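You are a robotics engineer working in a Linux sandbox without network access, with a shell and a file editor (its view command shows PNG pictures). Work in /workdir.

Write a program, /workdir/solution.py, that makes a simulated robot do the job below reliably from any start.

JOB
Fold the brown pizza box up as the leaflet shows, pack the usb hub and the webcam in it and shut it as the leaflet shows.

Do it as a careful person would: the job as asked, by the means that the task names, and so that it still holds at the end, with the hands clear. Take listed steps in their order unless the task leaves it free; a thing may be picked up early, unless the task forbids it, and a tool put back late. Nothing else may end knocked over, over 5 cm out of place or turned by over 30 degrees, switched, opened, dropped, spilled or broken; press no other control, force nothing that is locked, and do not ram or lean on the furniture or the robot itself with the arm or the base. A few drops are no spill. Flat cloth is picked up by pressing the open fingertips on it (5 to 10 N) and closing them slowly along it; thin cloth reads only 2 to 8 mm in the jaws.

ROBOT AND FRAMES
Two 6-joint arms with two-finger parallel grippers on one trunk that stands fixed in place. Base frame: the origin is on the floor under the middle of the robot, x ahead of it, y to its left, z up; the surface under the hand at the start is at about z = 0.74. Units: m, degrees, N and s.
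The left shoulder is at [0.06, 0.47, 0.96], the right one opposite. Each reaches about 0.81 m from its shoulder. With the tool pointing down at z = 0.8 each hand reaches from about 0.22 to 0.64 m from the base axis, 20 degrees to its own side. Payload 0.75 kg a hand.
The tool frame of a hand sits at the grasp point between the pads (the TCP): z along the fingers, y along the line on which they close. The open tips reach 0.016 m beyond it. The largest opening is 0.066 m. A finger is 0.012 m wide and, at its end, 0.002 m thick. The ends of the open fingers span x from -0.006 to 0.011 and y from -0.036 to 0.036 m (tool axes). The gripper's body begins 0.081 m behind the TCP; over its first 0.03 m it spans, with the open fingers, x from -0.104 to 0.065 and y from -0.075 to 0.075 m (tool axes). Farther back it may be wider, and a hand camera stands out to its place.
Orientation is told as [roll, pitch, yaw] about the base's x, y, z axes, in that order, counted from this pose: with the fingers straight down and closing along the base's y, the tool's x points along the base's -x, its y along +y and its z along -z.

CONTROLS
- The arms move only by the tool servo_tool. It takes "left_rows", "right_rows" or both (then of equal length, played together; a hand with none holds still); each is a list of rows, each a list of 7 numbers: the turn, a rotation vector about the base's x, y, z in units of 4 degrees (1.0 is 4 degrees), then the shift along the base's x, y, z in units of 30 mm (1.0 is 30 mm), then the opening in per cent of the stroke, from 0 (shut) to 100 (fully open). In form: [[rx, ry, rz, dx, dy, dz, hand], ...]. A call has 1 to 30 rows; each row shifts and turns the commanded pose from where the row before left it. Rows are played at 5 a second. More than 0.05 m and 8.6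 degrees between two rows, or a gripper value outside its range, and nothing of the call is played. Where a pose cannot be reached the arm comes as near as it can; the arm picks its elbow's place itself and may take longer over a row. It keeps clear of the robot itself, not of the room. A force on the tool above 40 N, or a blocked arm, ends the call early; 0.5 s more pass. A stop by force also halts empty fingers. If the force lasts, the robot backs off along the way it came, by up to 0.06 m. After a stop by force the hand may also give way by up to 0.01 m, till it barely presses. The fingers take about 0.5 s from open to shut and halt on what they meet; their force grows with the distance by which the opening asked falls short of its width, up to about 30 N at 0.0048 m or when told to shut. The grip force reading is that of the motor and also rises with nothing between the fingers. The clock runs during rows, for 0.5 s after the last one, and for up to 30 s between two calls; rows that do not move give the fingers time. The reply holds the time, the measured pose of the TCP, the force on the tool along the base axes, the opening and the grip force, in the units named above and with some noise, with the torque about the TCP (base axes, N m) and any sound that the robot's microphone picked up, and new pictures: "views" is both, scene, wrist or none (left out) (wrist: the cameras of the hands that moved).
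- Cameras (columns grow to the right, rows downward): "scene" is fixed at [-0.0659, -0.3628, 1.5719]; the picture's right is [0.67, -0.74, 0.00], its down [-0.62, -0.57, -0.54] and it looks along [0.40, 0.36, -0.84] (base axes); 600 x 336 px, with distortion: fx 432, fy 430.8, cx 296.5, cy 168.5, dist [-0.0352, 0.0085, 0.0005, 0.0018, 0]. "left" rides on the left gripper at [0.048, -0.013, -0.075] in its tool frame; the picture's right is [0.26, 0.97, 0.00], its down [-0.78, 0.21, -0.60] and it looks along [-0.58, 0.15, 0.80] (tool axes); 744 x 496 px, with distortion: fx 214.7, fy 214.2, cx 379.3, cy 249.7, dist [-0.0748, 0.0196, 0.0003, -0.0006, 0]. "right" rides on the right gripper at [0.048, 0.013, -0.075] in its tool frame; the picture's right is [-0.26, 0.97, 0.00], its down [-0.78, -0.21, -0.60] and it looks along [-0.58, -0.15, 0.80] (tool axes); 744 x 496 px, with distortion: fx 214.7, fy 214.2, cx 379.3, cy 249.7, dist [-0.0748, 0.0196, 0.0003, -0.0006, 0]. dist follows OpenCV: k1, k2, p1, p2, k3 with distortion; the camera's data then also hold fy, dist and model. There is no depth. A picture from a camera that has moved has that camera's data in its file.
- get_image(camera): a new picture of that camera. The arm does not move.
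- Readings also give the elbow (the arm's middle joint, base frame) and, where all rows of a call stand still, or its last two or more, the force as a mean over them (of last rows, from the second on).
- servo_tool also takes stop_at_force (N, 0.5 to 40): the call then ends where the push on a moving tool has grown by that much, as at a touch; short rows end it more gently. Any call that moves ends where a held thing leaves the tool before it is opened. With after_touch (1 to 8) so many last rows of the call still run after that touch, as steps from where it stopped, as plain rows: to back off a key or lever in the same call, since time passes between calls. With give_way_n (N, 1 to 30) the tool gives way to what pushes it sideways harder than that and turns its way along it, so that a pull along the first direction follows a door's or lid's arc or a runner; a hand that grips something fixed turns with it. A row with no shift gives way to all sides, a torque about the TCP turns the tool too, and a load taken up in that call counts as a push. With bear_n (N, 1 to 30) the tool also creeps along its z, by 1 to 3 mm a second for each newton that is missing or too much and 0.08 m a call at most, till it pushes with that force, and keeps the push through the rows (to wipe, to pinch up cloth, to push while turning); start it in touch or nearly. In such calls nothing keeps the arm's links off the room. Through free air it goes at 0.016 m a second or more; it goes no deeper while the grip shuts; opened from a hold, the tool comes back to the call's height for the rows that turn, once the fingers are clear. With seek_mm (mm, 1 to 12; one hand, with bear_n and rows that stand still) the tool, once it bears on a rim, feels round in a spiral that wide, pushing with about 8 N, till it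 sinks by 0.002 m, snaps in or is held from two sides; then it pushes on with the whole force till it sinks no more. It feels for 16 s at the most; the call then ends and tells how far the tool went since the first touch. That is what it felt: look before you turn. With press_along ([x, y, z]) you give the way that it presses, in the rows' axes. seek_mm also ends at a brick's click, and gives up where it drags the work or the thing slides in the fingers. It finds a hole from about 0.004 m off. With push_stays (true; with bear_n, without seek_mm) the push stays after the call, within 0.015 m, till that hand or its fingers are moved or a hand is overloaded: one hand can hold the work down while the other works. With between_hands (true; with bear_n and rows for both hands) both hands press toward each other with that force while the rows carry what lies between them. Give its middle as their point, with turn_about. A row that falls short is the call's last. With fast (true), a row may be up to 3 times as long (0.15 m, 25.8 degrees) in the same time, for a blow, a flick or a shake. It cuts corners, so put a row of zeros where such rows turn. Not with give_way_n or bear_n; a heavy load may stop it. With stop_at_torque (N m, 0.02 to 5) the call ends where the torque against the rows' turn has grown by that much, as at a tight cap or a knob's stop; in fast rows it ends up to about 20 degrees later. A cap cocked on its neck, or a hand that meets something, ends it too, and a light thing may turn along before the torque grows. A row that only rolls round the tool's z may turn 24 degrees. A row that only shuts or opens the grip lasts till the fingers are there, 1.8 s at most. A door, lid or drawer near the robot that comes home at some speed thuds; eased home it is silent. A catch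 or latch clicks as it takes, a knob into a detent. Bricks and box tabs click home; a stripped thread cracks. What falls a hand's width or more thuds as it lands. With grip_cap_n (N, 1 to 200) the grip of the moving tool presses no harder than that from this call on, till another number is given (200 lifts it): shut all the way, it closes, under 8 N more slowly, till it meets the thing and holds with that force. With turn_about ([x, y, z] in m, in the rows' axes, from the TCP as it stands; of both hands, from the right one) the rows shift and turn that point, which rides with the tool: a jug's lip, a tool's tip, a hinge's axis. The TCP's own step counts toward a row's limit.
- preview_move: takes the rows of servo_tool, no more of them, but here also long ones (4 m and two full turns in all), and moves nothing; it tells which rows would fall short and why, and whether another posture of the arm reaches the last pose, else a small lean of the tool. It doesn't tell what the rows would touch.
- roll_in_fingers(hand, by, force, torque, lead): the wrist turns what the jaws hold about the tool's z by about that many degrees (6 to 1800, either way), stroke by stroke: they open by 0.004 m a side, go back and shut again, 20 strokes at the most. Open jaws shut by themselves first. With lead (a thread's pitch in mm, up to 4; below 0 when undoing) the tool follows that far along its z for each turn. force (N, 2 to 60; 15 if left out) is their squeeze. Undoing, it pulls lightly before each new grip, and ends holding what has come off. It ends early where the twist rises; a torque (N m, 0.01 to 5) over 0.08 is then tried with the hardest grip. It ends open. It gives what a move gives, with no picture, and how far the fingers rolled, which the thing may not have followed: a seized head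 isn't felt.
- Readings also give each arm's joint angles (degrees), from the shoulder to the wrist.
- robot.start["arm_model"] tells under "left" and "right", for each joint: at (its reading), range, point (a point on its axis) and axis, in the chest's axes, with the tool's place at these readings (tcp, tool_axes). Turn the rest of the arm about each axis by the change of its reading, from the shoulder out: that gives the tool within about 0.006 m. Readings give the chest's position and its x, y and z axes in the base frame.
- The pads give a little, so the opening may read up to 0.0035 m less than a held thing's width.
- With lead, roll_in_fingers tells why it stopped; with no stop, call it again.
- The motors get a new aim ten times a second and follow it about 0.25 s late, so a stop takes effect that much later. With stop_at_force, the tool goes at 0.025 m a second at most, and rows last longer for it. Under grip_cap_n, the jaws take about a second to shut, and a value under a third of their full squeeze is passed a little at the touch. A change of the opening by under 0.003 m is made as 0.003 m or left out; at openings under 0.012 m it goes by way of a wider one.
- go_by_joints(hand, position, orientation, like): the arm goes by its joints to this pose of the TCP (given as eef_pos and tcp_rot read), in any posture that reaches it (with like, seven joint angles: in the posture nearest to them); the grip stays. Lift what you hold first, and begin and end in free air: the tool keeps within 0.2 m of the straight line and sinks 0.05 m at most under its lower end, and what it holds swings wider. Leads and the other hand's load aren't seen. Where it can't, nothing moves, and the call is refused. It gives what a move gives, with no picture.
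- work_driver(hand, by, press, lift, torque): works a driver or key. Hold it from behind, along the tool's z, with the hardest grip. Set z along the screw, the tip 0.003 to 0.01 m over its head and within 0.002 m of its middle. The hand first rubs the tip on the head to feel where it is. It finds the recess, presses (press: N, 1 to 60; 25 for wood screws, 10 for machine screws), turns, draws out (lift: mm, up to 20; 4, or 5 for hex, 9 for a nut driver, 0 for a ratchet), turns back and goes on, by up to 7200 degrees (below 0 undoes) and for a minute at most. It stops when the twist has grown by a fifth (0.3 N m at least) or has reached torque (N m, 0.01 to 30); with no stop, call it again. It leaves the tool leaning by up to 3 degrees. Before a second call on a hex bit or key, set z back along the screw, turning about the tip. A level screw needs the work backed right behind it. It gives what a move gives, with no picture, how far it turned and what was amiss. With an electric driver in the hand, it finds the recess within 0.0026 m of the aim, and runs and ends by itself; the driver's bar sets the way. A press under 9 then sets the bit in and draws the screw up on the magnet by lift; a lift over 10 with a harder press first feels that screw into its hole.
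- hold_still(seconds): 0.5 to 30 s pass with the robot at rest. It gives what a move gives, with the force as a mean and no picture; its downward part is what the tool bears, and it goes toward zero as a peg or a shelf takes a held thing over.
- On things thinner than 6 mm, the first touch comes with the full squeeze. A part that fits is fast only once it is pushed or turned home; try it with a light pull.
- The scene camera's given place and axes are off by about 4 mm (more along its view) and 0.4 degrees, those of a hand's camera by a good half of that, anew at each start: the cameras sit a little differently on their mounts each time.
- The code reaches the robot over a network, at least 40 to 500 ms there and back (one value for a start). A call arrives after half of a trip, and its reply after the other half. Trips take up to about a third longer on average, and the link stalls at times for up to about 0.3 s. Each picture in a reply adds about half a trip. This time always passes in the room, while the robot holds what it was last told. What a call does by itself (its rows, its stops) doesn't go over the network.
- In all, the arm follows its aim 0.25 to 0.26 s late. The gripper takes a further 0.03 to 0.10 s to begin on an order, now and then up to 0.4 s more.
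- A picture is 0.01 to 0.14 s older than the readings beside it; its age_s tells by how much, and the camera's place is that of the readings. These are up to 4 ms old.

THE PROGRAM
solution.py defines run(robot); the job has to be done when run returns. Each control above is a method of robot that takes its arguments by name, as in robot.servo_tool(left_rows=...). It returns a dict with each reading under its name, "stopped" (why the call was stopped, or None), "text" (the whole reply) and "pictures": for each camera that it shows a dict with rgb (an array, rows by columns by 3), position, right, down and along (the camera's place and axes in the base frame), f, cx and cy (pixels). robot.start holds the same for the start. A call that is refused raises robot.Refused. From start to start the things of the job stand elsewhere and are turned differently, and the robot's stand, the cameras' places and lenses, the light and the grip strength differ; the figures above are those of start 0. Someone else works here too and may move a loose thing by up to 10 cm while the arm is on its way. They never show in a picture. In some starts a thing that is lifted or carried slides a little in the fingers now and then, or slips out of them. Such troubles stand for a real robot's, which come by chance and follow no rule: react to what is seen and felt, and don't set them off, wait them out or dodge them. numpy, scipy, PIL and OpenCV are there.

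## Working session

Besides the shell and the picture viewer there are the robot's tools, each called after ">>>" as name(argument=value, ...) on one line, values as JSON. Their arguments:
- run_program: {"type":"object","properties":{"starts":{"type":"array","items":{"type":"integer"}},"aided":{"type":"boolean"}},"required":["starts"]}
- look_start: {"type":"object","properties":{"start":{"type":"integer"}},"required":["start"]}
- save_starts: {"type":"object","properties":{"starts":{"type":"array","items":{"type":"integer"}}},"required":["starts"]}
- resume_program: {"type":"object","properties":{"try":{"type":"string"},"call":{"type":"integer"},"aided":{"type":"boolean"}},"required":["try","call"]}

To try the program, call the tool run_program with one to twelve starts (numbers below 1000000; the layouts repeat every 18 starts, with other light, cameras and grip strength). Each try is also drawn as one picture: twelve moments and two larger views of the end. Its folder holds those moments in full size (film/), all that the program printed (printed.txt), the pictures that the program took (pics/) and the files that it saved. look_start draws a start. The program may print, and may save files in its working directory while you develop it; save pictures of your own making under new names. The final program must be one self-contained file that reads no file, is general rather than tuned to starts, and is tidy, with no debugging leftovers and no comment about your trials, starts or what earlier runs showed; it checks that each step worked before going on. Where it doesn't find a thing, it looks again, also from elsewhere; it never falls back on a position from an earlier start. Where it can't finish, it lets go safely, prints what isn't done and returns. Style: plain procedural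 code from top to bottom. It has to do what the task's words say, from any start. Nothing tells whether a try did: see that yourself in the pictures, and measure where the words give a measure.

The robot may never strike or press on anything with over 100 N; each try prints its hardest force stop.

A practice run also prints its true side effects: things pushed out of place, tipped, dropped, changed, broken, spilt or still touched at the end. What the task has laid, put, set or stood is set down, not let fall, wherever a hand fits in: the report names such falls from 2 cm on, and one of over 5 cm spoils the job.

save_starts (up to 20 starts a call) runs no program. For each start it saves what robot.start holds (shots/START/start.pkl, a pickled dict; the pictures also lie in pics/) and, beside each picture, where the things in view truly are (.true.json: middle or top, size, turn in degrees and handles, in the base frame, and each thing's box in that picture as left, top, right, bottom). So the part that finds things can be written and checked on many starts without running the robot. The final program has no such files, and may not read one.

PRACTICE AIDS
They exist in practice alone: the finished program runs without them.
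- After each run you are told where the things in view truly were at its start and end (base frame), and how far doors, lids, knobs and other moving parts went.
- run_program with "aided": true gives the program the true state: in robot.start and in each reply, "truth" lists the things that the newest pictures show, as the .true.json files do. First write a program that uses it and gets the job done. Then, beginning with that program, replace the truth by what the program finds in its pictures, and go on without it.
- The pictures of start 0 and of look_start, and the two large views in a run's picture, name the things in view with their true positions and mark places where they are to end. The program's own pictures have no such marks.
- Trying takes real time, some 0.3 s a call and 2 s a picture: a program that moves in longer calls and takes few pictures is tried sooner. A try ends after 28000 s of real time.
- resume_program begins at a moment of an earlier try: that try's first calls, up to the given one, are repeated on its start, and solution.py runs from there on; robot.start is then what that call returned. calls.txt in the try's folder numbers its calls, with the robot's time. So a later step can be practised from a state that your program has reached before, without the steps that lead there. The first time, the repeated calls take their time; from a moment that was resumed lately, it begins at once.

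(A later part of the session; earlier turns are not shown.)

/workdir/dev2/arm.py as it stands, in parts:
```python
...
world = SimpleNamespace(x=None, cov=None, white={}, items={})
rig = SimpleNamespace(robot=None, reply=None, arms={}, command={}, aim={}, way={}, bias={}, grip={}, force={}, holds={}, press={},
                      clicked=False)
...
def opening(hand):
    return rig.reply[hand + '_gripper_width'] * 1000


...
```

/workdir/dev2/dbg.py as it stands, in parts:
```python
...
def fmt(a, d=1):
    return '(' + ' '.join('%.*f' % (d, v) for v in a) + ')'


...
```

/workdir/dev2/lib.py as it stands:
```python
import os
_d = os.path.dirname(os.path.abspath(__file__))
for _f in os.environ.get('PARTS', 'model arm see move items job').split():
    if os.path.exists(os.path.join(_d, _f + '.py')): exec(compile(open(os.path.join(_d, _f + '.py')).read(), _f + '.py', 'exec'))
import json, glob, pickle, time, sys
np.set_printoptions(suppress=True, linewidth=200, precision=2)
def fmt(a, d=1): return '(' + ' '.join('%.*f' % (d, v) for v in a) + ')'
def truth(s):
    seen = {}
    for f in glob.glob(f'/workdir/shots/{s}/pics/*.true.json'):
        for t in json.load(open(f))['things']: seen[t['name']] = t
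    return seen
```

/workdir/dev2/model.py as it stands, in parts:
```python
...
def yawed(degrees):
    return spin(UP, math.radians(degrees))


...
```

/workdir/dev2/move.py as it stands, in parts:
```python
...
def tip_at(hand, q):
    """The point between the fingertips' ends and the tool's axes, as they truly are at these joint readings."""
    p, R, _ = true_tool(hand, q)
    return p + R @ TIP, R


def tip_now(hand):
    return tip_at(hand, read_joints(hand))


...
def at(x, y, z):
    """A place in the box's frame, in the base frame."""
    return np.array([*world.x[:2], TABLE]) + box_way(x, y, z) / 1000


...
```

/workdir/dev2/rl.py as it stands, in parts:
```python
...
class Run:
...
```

```bash
cd /workdir/dev2; python3 rl.py 078_start77 L 45 48 49; python3 rl.py 078_start73 103 153 | cut -c1-170 | grep -v "pry\|settle\|slide"
```

```text
#103 _front_ears/tuck_ear 346 r tip(-75 -50 62) off(-6 -0 -8) rot(-0.1 0.2 0.5) F(0 2 -6)/(0 0 0) w49.7 
   L43 r 0.82/98 box(365 90 -3)(360 92 -2 0) side- 85/84 fear- 89/89
#105 nt/start_fold/aim_at 353 r tip(-10 -168 73) off(4 -0 2) rot(0.1 -1.6 -1.0) F(0 0 -6)/(0 0 0) w65.8 
   L44 r 1.00/49 box(364 89 -2)(360 92 -2 0) 
   L45 r 0.96/52 box(364 90 -2)(359 93 -2 0) 
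#114 ld_front/raise_front 382 r tip(-1 -52 107) off(3 -3 -5) rot(-0.6 0.0 -0.0) F(-6 -11 2)/(0 0 0) w46.1 
#115 ld_front/raise_front 385 r tip(-4 -168 114) off(-0 -1 0) rot(0.1 -0.1 0.1) F(7 7 -4)/(0 0 0) w46.0 
   L46 r 0.85/139 box(363 90 -2)(359 94 -2 0) front 42/43 top 3/1 inner 8/9
   L47 l 0.87/60 box(372 88 -2)(367 93 -2 0) 
#118 old_front/roll_front 394 r tip(-3 -195 103) off(1 1 -0) rot(0.1 0.1 0.1) F(7 6 -3)/(0 0 0) w0.0 
#119 old_front/roll_front 400 r tip(-4 -69 30) off(0 -8 -11) rot(-1.5 0.3 -0.1) F(-6 -10 2)/(0 0 -4) w57.1 
#120 old_front/roll_front 402 r tip(-2 -72 18) off(2 -8 -8) rot(-1.2 -0.0 -0.2) F(-8 -13 1)/(0 0 -3) w42.5 
#121 old_front/roll_front 404 r tip(-2 -73 18) off(2 -1 2) rot(-0.3 -0.4 0.1) F(-6 -12 -1)/(0 0 -1) w26.2 
#122 fold_front/seat_tabs 406 r tip(1 -78 18) off(5 -0 7) rot(0.3 -0.6 0.5) F(6 10 7)/(0 0 0) w1.8 
#123 fold_front/seat_tabs 408 r tip(1 -84 17) off(5 -6 6) rot(-0.7 -0.9 0.2) F(-4 4 9)/(0 -10 0) w8.2 
#124 fold_front/seat_tabs 410 r tip(1 -86 16) off(5 -8 5) rot(-0.9 -0.8 -0.0) F(-8 -2 16)/(0 -10 -10) w9.5 
#125 fold_front/seat_tabs 411 r tip(2 -86 16) off(6 -8 5) rot(-1.0 -0.7 0.1) F(-14 -8 4)/(-0 -12 0) w9.6 
#126 fold_front/seat_tabs 413 r tip(2 -86 16) off(6 -8 5) rot(-1.0 -0.7 0.2) F(-2 12 23)/(-0 -12 -14) w9.8 
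#127 fold_front/seat_tabs 415 r tip(2 -85 17) off(6 -7 6) rot(-0.9 -0.7 0.2) F(6 10 4)/(-0 -14 0) w8.8 stopped in row 2 (right hand): the held thing left the tool;
#128 fold_front/seat_tabs 416 l tip(-18 61 6) off(1 1 2) rot(-0.2 -0.1 -0.4) F(4 -3 18)/(0 0 -18) w54.1 
#129 fold_front/seat_tabs 417 r tip(2 -86 17) off(6 -8 6) rot(-0.9 -0.7 0.5) F(-4 10 4)/(-0 -14 0) w9.4 
#130 fold_front/seat_tabs 419 r tip(2 -87 16) off(6 -9 5) rot(-0.8 -0.6 0.5) F(-9 2 19)/(-0 -14 -17) w10.1 
#131 seat_tabs/leave_wall 422 r tip(2 -83 86) off(6 -5 -5) rot(-0.9 -0.1 0.2) F(1 1 -6)/(0 0 0) w33.0 
#132 fold_front/seat_tabs 424 r tip(0 -130 111) off(-2 3 4) rot(0.9 -0.5 -0.1) F(8 12 -3)/(0 0 0) w32.9 
   L48 lrs 0.96/332 box(373 91 -1)(369 94 -1 0) front 47/47 top -10/1 inner 20/9
#136 old_front/roll_front 441 r tip(-4 -183 117) off(-0 4 6) rot(0.4 0.4 -0.2) F(8 6 -4)/(0 0 0) w0.0 
#137 old_front/roll_front 447 r tip(-2 -69 34) off(2 -7 -7) rot(-0.2 0.5 -0.1) F(-4 -7 6)/(0 0 -4) w57.4 
#138 old_front/roll_front 449 r tip(-4 -69 20) off(0 -6 -7) rot(-0.2 0.4 0.4) F(-6 -10 5)/(0 0 -3) w43.4 
#139 old_front/roll_front 451 r tip(-6 -71 15) off(-2 1 -0) rot(0.7 0.3 1.1) F(7 13 -1)/(0 0 -1) w26.2 
#140 fold_front/seat_tabs 453 r tip(-6 -78 13) off(-2 0 2) rot(0.2 0.2 0.8) F(5 12 3)/(0 0 0) w8.0 
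#141 fold_front/seat_tabs 455 r tip(-6 -79 11) off(-2 -1 0) rot(0.0 0.4 0.9) F(-2 11 -0)/(0 -10 0) w8.6 
#142 fold_front/seat_tabs 457 r tip(-6 -80 11) off(-2 -2 -0) rot(0.1 0.3 0.9) F(-4 9 11)/(0 -10 -10) w8.6 
#143 fold_front/seat_tabs 458 r tip(-6 -80 11) off(-2 -2 -0) rot(0.2 0.3 0.9) F(2 23 4)/(-0 -12 0) w8.6 
#144 fold_front/seat_tabs 460 r tip(-6 -80 10) off(-2 -2 -1) rot(0.3 0.2 0.9) F(3 23 15)/(-0 -12 -14) w8.8 
#145 fold_front/seat_tabs 462 r tip(-5 -81 10) off(-1 -3 -1) rot(0.0 0.4 0.9) F(-6 9 0)/(0 -14 0) w8.6 
#146 fold_front/seat_tabs 464 r tip(-5 -81 8) off(-1 -3 -3) rot(0.1 0.3 1.0) F(4 29 16)/(0 -14 -17) w8.8 
#147 seat_tabs/leave_wall 467 r tip(-4 -81 80) off(-0 -3 -11) rot(-0.6 1.1 1.3) F(1 1 -6)/(0 0 0) w32.8 
#148 fold_front/seat_tabs 469 r tip(-2 -129 104) off(2 2 4) rot(0.6 -0.5 -0.3) F(6 10 -3)/(0 0 0) w32.8 
   L49 lrs 0.86/334 box(371 90 -1)(367 91 -1 0) front 49/52 top 52/35 inner 55/71
#152 old_front/roll_front 485 r tip(-7 -157 97) off(-3 -0 3) rot(0.2 0.5 -0.1) F(7 7 -3)/(0 0 0) w65.8 
#153 old_front/roll_front 491 r tip(-6 -70 31) off(-2 -8 -10) rot(-1.2 0.5 -0.0) F(-6 -10 2)/(0 0 -4) w56.4 
```

View /workdir/my/a.png

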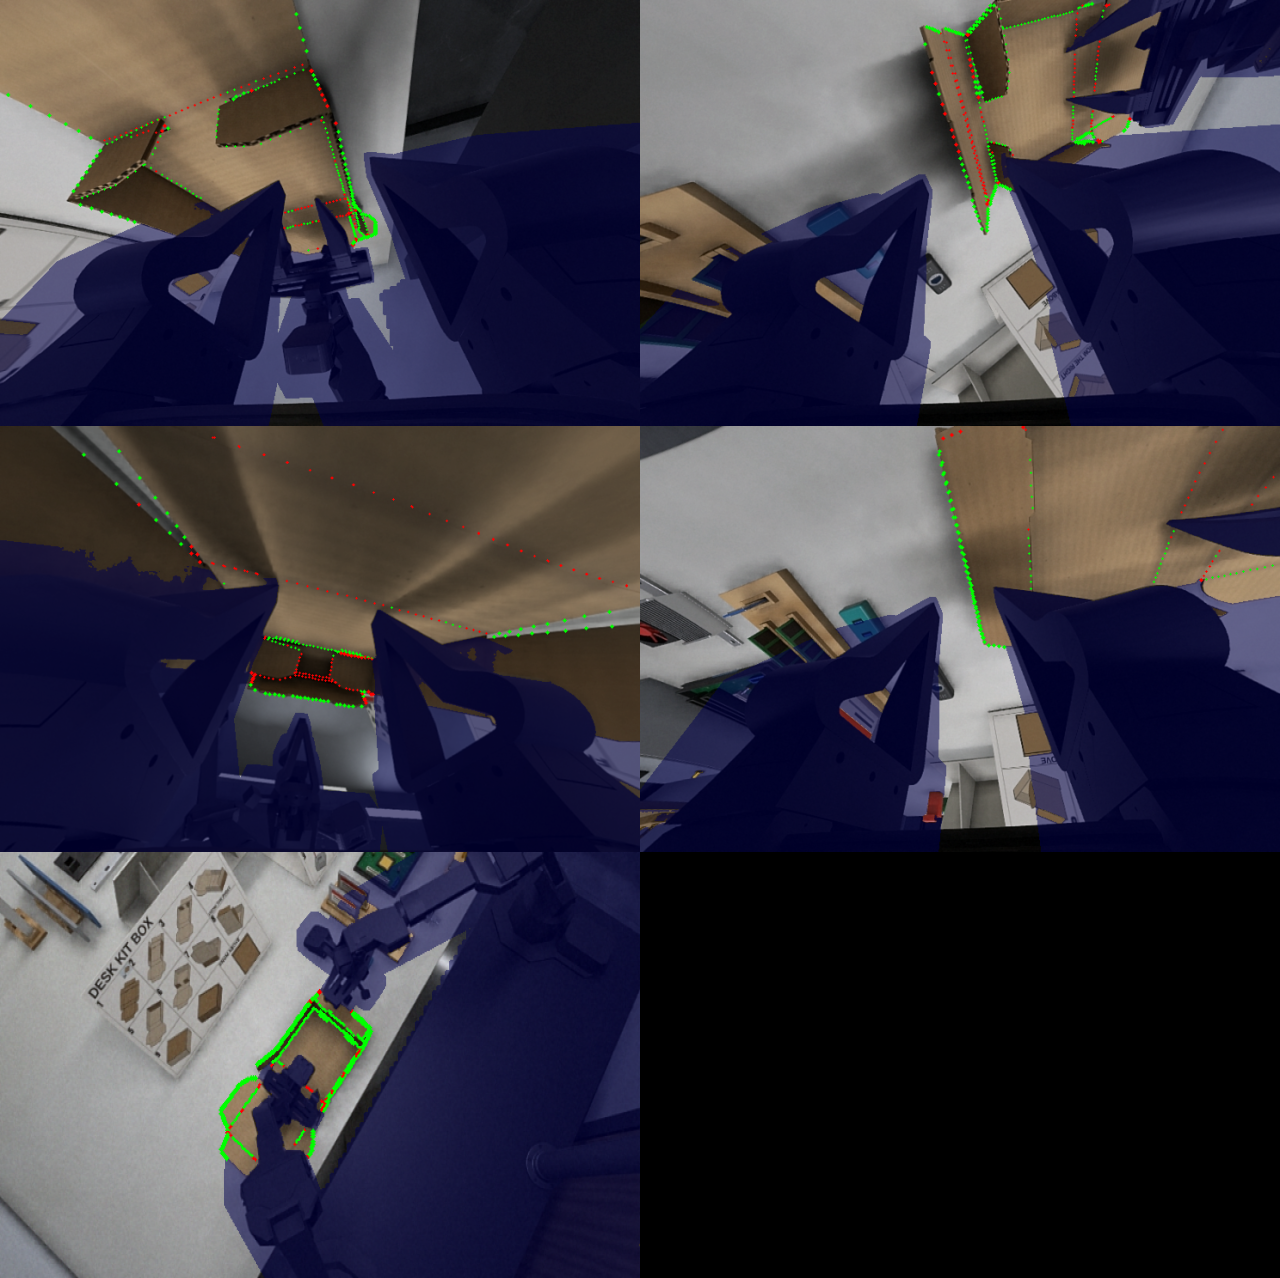

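```bash
cd /workdir/dev2; cat > /tmp/r8.py <<'E'
import sys; sys.path.insert(0,'/workdir/dev2')
from rl import *
import glob,os
for d in sorted(sum([glob.glob('/workdir/runs/%s_start*'%n) for n in sys.argv[1:]],[])):
    name=os.path.basename(d); R=Run(name); seen={}; o=''; k=0; n=0
    for e in R.log:
        if e['kind']=='look':
            seen.update(e['truth']); lastcam=e['views'][0]['name'][0]
            if e['where'].endswith('seat_tabs') and k:
                t=e['truth']; o+=' ->%.0f,%.0f'%(t.get('top',np.nan),t.get('inner',np.nan)); k=0
                if n>=2: break
        elif e['kind']=='move' and 'right' in e['hands']:
            rig.reply=e['reply']; world.x=e['x']; B=yawed(world.x[2]).T
            if e['where'].endswith('roll_front'):
                if k==0: n+=1; o+=' | %s s%.0f,%.0f e%.0f,%.0f f%.0f,%.0f,%.0f'%(lastcam,*[seen.get(h,np.nan) for h in ('side+','side-','fear+','fear-','front','top','inner')])
                k+=1
                if k>=2: o+=' '+fmt((B@(tip_now('right')[0]-tip_at('right',e['hands']['right']['aim'])[0])*1000)[1:],0)
            elif e['where'].endswith('seat_tabs') and k:
                k+=1
                if k==5: o+=' w%.1f%s'%(opening('right'),fmt((B@(tip_now('right')[0]-at(0,0,0))*1000)[1:],0))
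                if 'click' in e['reply']['text']: o+=' click@%d'%(k-5)
    if o: print(name[9:],o)
E
python3 /tmp/r8.py 072 073 074 075 078
```

```text
19  | r s84,85 e86,88 f42,1,6 (-6 -4) (-4 -2) (1 4) w17.1(-73 20) (1 2)
22  | r s84,85 e86,88 f43,1,9 (-6 -6) (-4 -6) (0 -0) w8.3(-78 15) click@5
26  | r s86,86 e87,87 f42,1,8 (-8 -8) (-4 -5) (1 0) w8.3(-78 15) click@4
28  | r s86,86 e86,88 f44,1,8 (-7 -9) (-4 -7) (1 -1) w17.8(-74 14) click@5
33  | r s87,88 e85,88 f43,1,9 (-6 -10) (-5 -7) (0 -2) w8.1(-78 15) click@2
35  | r s85,85 e87,89 f44,2,7 (-7 -8) (-5 -4) (0 2) w8.4(-77 16) click@1
30  | r s83,87 e88,87 f42,1,9 (-6 -10) (-4 -7) (1 -1) w17.2(-74 15) click@2
34  | r s87,85 e85,88 f43,1,6 (-7 -8) (-4 -6) (1 -2) w8.1(-77 14) click@5
37  | r s84,84 e88,89 f43,1,9 (-6 -7) (-4 -4) (1 1) w16.2(-74 17) click@4
46  | r s84,85 e86,88 f43,1,7 (-7 -8) (-5 -5) (-0 0) w8.2(-77 16) click@2
51  | r s85,84 e88,88 f44,1,6 (-7 -6) (-4 -6) (-0 -0) w16.8(-75 16) click@3
53  | s s84,87 e88,86 f28,1,12 (-66 46) (-5 -6) (-2 -2) (-3 -1) (8 7) (7 6) (-1 -2) (0 3)
39  | l s86,87 e86,89 f42,1,6 (-8 -7) (-4 -3) (1 2) w13.8(-75 18) click@2 ->80,99
41  | l s87,86 e87,87 f40,1,11 (-8 -13) (-6 -8) (-0 3) w1.9(-78 18) ->1,11 | l s86,86 e87,87 f47,1,11 (-5 -9) (-4 -5) (2 -1) w8.3(-76 16) click@2 ->80,99
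42  | r s86,86 e87,88 f42,1,7 (-8 -9) (-5 -6) (1 -0) w8.2(-76 15) click@2 ->81,98
43  | r s85,88 e87,88 f42,5,6 (-5 -7) (-2 -5) (1 1) w8.2(-78 16) click@4 ->80,99
53  | r s85,83 e87,90 f43,2,9 (-6 -8) (-4 -6) (2 -1) w8.3(-76 16) click@2 ->80,99
54  | r s85,87 e89,88 f44,3,4 (-6 -10) (-2 -9) (3 -4) w8.6(-77 12) ->80,99
56  | l s84,85 e88,87 f42,1,7 (-8 -9) (-4 -9) (3 -2) w8.3(-75 14) click@4 ->80,99
58  | r s86,84 e86,89 f43,1,9 (-6 -7) (-4 -4) (1 1) w11.9(-74 16) click@4 ->80,99
62  | r s83,87 e89,87 f44,1,9 (-9 -9) (-5 -8) (2 -3) w8.3(-76 12) click@2 ->80,99
63  | r s86,85 e86,88 f42,1,8 (-5 -10) (-4 -6) (2 -1) w8.1(-76 15) click@2 ->80,99
65  | l s86,85 e87,88 f40,1,8 (-5 -10) (-2 -8) (2 -4) w8.3(-77 13) click@5 ->80,99
67  | l s86,86 e87,88 f40,1,6 (-7 -10) (-4 -7) (2 -1) w8.2(-76 14) click@4 ->80,99
68  | r s86,85 e89,89 f44,1,10 (-8 -7) (-4 -6) (2 -2) w8.5(-77 14) ->79,100
72  | l s84,88 e88,88 f40,1,8 (-6 -9) (-4 -6) (3 -0) w8.2(-75 15) click@2 ->80,99
73  | l s86,84 e87,89 f40,1,9 (-8 -11) (-8 -8) (-1 2) w1.8(-78 18) ->1,9 | l s86,84 e88,89 f47,1,9 (-7 -7) (-6 -7) (1 -0) w8.0(-78 13) ->35,71
77  | r s88,83 e87,90 f44,1,7 (-7 -6) (-4 -5) (-1 0) w8.1(-77 14) ->33,70 | l s89,88 e87,89 f51,33,69 (-5 -14) (-6 -9) (0 -1) w41.7(-77 12) (-10 0) (-8 -14) (-8 -11) (-3 -3) (-5 0) (-8 -13) (-9 -11) (-5 -3) ->20,54
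78  | r s85,85 e87,89 f43,1,8 (-6 -8) (-3 -5) (1 0) w14.6(-75 16) click@2 ->80,99
79  | r s88,86 e87,89 f42,3,7 (-9 -14) (-8 -8) (-2 3) w2.0(-79 19) ->1,6 | l s88,86 e87,89 f47,1,6 (-5 -8) (-2 -4) (1 -0) w16.0(-74 16) click@3 ->80,99
82  | r s86,88 e86,88 f43,1,8 (-7 -9) (-4 -6) (2 -0) w8.4(-75 16) click@3 ->80,99
86  | l s84,87 e86,88 f41,1,7 (-8 -8) (-5 -5) (1 2) w18.2(-72 17) click@3 ->80,99
```

```bash
cd /workdir/dev2; wc -l *.py; sed -n 1,260p job.py
```

```text
   117 arm.py
   149 dbg.py
    70 dry.py
     6 ed.py
   239 items.py
   713 job.py
    12 lib.py
   155 model.py
   233 move.py
    53 rl.py
   367 see.py
    17 x1.py
  2131 total


# ---------------------------------------------------------------- holding and placing the box

# Where the box lies (x, y, yaw) so that both hands reach what they need for each part of the job.
SPOTS = {'side+': (0.345, 0.095, -4), 'side-': (0.40, 0.095, -2), 'front': (0.37, 0.09, -2), 'lid': (0.355, 0.045, 0)}


def lies_at(spot, within, degrees):
    return np.linalg.norm(world.x[:2] - spot[:2]) < within and abs(world.x[2] - spot[2]) < degrees


def carried(hand, goal, share):
    """A hand's aim, carried along with the box for a share of its way to a goal."""
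    (tip, R), middle, change = aimed_tip(hand), np.r_[world.x[:2], 0], share * (goal - world.x[BOX])
    return dict(tip=middle + np.r_[change[:2], 0] + yawed(change[2]) @ (tip - middle), axes=yawed(change[2]) @ R)


def is_over(hand, x, y):
    return np.linalg.norm((tip_now(hand)[0] - at(x, y, 0))[:2]) < 0.02


def hold_down(hand, x, y, lean, force=13):
    """Presses the blank onto the table with both fingertips."""
    def spot():
        return pose(x, y, 4.5, (0, lean), (0, -np.sign(lean)))
    if rig.holds[hand] != (x, y, lean) or not is_over(hand, x, y):
        aim_at(hand, spot, 54, 0.07)
        go(hand, [dict(spot(), back=0.012, speed=0.1), spot(), dict(force=(0, 0, -12), rows=3)], 0.04, see=True)
        rig.press[hand], rig.holds[hand] = press_for(hand, force), (x, y, lean)
        look(hand)
    if np.linalg.norm(tip_now(hand)[0] - spot()['tip']) > 0.025:
        raise Trouble('the blank is not under the fingers')


def drag(hand, goal):
    """The path of a hand that presses on the blank and takes it to a goal; a pull toward the shoulder lifts the hand, and a push digs it in."""
    tip = aimed_tip(hand)[0]
    way, inward = carried(hand, goal, 1)['tip'] - tip, (rig.arms[hand].points[1] - tip) * (1, 1, 0)
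    lead = 5.5 * way / max(np.linalg.norm(way), 0.01)
    force = lead - (rig.press[hand] + lead @ inward / np.linalg.norm(inward)) * UP
    return [dict(carried(hand, goal, t), force=force) for t in np.linspace(0, 1, 5 + int(np.linalg.norm(way) / 0.01))] + [{}] * 2


def slide(hand, spot, brace=(0, 0, -6)):
    """Slides the blank to a spot with the hand that holds it down, and then braces it with this further force."""
    for _ in range(4):
        way = np.linalg.norm(world.x[:2] - spot[:2])
        if way < 0.007:
            break
        goal = np.array([*spot[:2], world.x[2] + np.clip(spot[2] - world.x[2], -100 * way, 100 * way).clip(-5, 5)])
        go(hand, drag(hand, goal), see=True)
        look(hand, moved=goal)
    if not lies_at(spot, 0.015, 180):
        raise Trouble('the blank does not slide to its place')
    lag = (tip_now(hand)[0] - aimed_tip(hand)[0]) * (1, 1, 0)
    go(hand, [dict(shift=lag, force=box_way(*brace) - rig.press[hand] * UP, rows=3)])
    if np.linalg.norm(rig.reply[hand + '_contact_force']) > 26:
        go(hand, [dict(force=rig.force[hand] + 4 * UP, rows=2)])


def turning_spot(spot):
    """Where the blank can be turned to a spot's yaw without its corners reaching far out."""
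    return np.array([spot[0] - 0.001 * max(abs(world.x[2]) - 5, 0), spot[1], world.x[2]])


def swing_blank(yaw, pivot):
    """The right hand swings the blank round the place where the left one holds it down, as long as it does not slip."""
    hold_down('right', 40, -165, -25)
    for _ in range(8):
        change = np.clip(yaw - world.x[2], -8, 8)
        goal = world.x[BOX] + (*(box_way(*pivot) - yawed(change) @ box_way(*pivot))[:2] / 1000, change)
        right = drag('right', goal)
        left = [dict(axes=carried('left', goal, t)['axes'], force=(5 - rig.press['left']) * UP) for t in np.linspace(0, 1, len(right))]
        go_both(left, right, see=True)
        look(*HANDS, moved=goal)
        if abs(world.x[2] - yaw) < 3 or not is_over('right', 40, -165):
            break
    withdraw('right')


def place_blank(spot):
    """Slides and turns the blank till it lies near a spot."""
    pivot = 45 * (at(0, 55, 0)[0] < 0.33 or world.x[2] > 8), 55
    for _ in range(6):
        if lies_at(spot, 0.08, 6):
            return
        hold_down('left', *pivot, 15, 11)
        slide('left', np.r_[turning_spot(spot)[:2], spot[2]], NO_FORCE)
        if abs(world.x[2] - spot[2]) > 5:
            swing_blank(spot[2], pivot)
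    raise Trouble('the blank does not turn to its place')


def leave_wall():
    go_free('right', [dict(force=NO_FORCE, rows=2), dict(grip=33, rows=2), dict(back=0.08)], 0.08, grip_cap_n=200, see=True)


def straddle_wall():
    def wall():
        return pose(0, -78, 20, (0, 0), (1, 0))
    aim_at('right', wall, 40, 0.065)
    go('right', [dict(wall(), back=0.04, speed=0.1), wall()])


def place_tray(spot):
    """Slides the tray to a spot by its rolled front wall."""
    if lies_at(spot, 0.015, 5):
        return
    straddle_wall()
    go('right', [dict(grip=0), dict(rows=2)], grip_cap_n=20)
    for _ in range(3):
        if opening('right') > 4 and not lies_at(spot, 0.005, 3):
            go('right', [carried('right', spot, 1), dict(rows=2)], see=True)
            look('right', moved=spot)
    leave_wall()
    look('right')
    if not lies_at(spot, 0.015, 5):
        raise Trouble('the tray does not slide to its place')


def hold_tray(place, lean, force):
    """Holds the tray at a place by pressing on the top of its rolled wall."""
    def spot():
        return pose(0, -73.5, 55, (0, -lean), (0, 1))
    if rig.holds['right'] != (place, lean):
        if rig.holds['right']:
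            withdraw('right')
        look('right')
        place_tray(SPOTS[place])
        aim_at('right', spot, 60, 0.04)
        go('right', [dict(spot(), back=0.008, speed=0.1), spot(), dict(force=(0, 0, -force), rows=4)], 0.04, see=True)
        rig.holds['right'] = place, lean
        look('right')
    if np.linalg.norm(tip_now('right')[0] - spot()['tip']) > 0.02:
        raise Trouble('the tray is not under the fingers')


# ---------------------------------------------------------------- starting a fold, and the side walls

# A crease's place for the fingers, the way to its panel's edge, the panel's width, and the side for the hand's mount.
CREASES = {'side+': ((81.5, 50), (1, 0), 51, (0, 1)), 'side-': ((-81.5, 50), (-1, 0), 51, (0, 1)),
           'flap': ((0, 286.2), (0, 1), 42.3, (1, 0)), 'inner': ((-14, -139.3), (0, -1), 48.7, (1, 0))}
INBOARD = 8.5


def straddle(hinge, inboard=INBOARD, tilt=-3, gap=STROKE, **more):
    """The inner fingertip on the card so many mm short of a crease, and the hand leaning away from the outer one."""
    place, way, _, mount = CREASES[hinge]
    way = np.array(way)
    return pose(*(place - (inboard - 0.1 * max(tilt, 0)) * way), 3, -tilt * way, mount, -way, gap, **more)


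def pry(hand, hinge, lean):
    """Starts a fold: the inner fingertip pins the card by the crease, the outer one nips the panel's edge, and the hand rolls.

    Tells whether the edge stayed in the jaws, and whether the outer fingertip bore too hard on the table to close in."""
    place, way, width, _ = CREASES[hinge]
    out, top, wide = box_way(*way), 27 if hinge == 'inner' else 24, min(STROKE, width + INBOARD + 7)

    def past_crease(finger):
        return (fingertip(hand, finger * out) - at(*place, 3)) @ out * 1000
    inboard, stations = INBOARD, []
    go_free(hand, [straddle(hinge, inboard, lean, wide, back=0.012)])
    for _ in range(3):
        stations += [straddle(hinge, inboard, lean, wide, back=0.008, speed=0.08), straddle(hinge, inboard, lean, wide, speed=0.04)]
        go(hand, stations + [dict(force=-9 * UP, rows=3)])
        if abs(past_crease(-1) + INBOARD) < 3.5:
            break
        inboard, stations = inboard + 0.8 * (past_crease(-1) + INBOARD), [dict(force=NO_FORCE, rows=2), dict(back=0.008)]
    meet, press = width - past_crease(-1), max(11, press_for(hand, 12))
    closing = [straddle(hinge, inboard, lean, gap, grip=gap - 1) for gap in np.arange(meet, wide - 2.5, 6)[::-1]]
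    go(hand, [dict(force=(3 - press) * UP)] + closing, grip_cap_n=200)
    go(hand, [dict(grip=meet - 13), dict(rows=2)], grip_cap_n=8)
    if past_crease(1) > width + 2 and rig.reply[hand + '_contact_force'][2] < 27:
        go(hand, [dict(force=rig.force[hand] - 7 * out), dict(rows=2)])
    stuck = past_crease(1) > width + 3 or past_crease(-1) > 3
    roll = [straddle(hinge, inboard, tilt, opening(hand), grip=meet - 13, force=(0, 0, -press)) for tilt in np.linspace(0, top, 7)]
    go(hand, roll + [dict(rows=2)], 0.12)
    held, gaps = rig.reply[hand + '_gripper_force'] > 2.5, np.linspace(opening(hand), STROKE, 4)
    stations = [straddle(hinge, inboard, top, gap, grip=last, force=(0, 0, 4 - press)) for gap, last in zip([*gaps[1:], STROKE], gaps)]
    stations += [straddle(hinge, inboard, tilt) for tilt in np.linspace(top, 0, 5)[1:]]
    go(hand, stations + [dict(force=NO_FORCE, rows=2), dict(back=0.012), dict(back=0.04, speed=0.1)], 0.16, grip_cap_n=200, see=True)
    return held, stuck


def start_fold(hand, hinge, rest):
    """Pries at a flat panel till it has been bent far enough to stay off the table, at about this angle."""
    aim_at(hand, lambda: straddle(hinge), STROKE, 0.07)
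    lean = -3
    for _ in range(10):
        held, stuck = pry(hand, hinge, lean)
        lean = np.clip(lean + (0.8 if stuck else -0.7), -5.5, -1)
        if held:
            doubt(slot(hinge), 2, max(fold(hinge), rest))
        look(hand)
        if held:
            return
    raise Trouble('the edge of the %s panel does not come off the table' % hinge)


def side_station(side, angle, below, push=(0, 0), **more):
    """The outer fingertip so many mm below a side wall's edge; push is along the wall and square to it."""
    place, way, width, mount = CREASES[side]
    (c, s), out = heading(angle), np.array([*way, 0])
    along, square = c * out + s * UP, c * UP - s * out
    tip = (*place, 1.5) + width * along - 1.5 * square - below * (along if angle > 90 else UP)
    return pose(*tip, out[:2] * np.interp(angle, (20, 70), (8, 0)), mount, way, force=push[1] * square - push[0] * along, **more)


def lift_side(side):
    """The outer pad bears on the raised edge of a side wall and lifts it past the angle where it could slip."""
    (_, way, width, _), rest = CREASES[side], min(fold(side), 68)
    below = min(width * math.sin(math.radians(rest)) - 0.5, 12)
    start = side_station(side, rest, below, shift=0.006 * box_way(*way))
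    arc = [side_station(side, a, below, (np.interp(a, (35, 70), (7, 2)), np.interp(a, (rest, rest + 12), (0, 2.5))))
           for a in np.arange(rest + 3, 72, 4)]
    bear = side_station(side, rest, below, (7 * (rest < 45), 0), rows=5)
    go('left', [dict(start, back=0.015, speed=0.08), start, dict(rows=1), bear, dict(rows=1)] + arc, 0.04, see=True)
    look('left', **{side: max(65, fold(side))})


def overbend_side(side, most, seconds):
    """Pushes a raised side wall on, down toward the floor, and holds it there a while."""
    place, way, _, _ = CREASES[side]
    arc = [side_station(side, a, np.interp(a, (110, 140), (12, 8)), (0, 2.5)) for a in range(75, most - 8, 6)]
    go('left', arc + [side_station(side, most - 6, 8, (0, 8), rows=3)], 0.05)
    for _ in range(6):
        offset = fingertip('left', box_way(*way)) - at(*place, 1.5)
        lack = most - 2.3 - math.degrees(math.atan2(offset[2], offset @ box_way(*way))) % 360
        if lack < 1.5:
            break
        go('left', [dict(force=rig.force['left'] - np.clip(0.6 * lack, 1.5, 4) * UP, rows=2), dict(rows=2)])
    go('left', [dict(force=rig.force['left'] + 4 * UP, rows=2)])
    wait(seconds)
    go_free('left', [side_station(side, a, 12) for a in range(most - 5, 60, -10)] + [dict(back=0.05)], 0.06, see=True)
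    look('left', **{side: 88})
    look('left', **{'fear' + side[-1]: -10, 'bear' + side[-1]: -10})


def stand_up(side):
    for attempt in range(7):
        if fold(side) > 82:
            return
        if fold(side) < 25:
            start_fold('left', side, 9)
        else:
            aim_at('left', lambda: straddle(side), STROKE, 0.07)
        lift_side(side)
        if fold(side) > 45:
            overbend_side(side, 149, 10 + 3 * attempt)
        else:
            go_free('left', [dict(force=NO_FORCE, rows=2), dict(back=0.05)], 0.06, see=True)
            look('left', **{side: 8})
    raise Trouble('a side wall does not stand')


def raise_sides():
    for side, way in (('side+', 1), ('side-', -1)):
        if fold(side) < 82:
```

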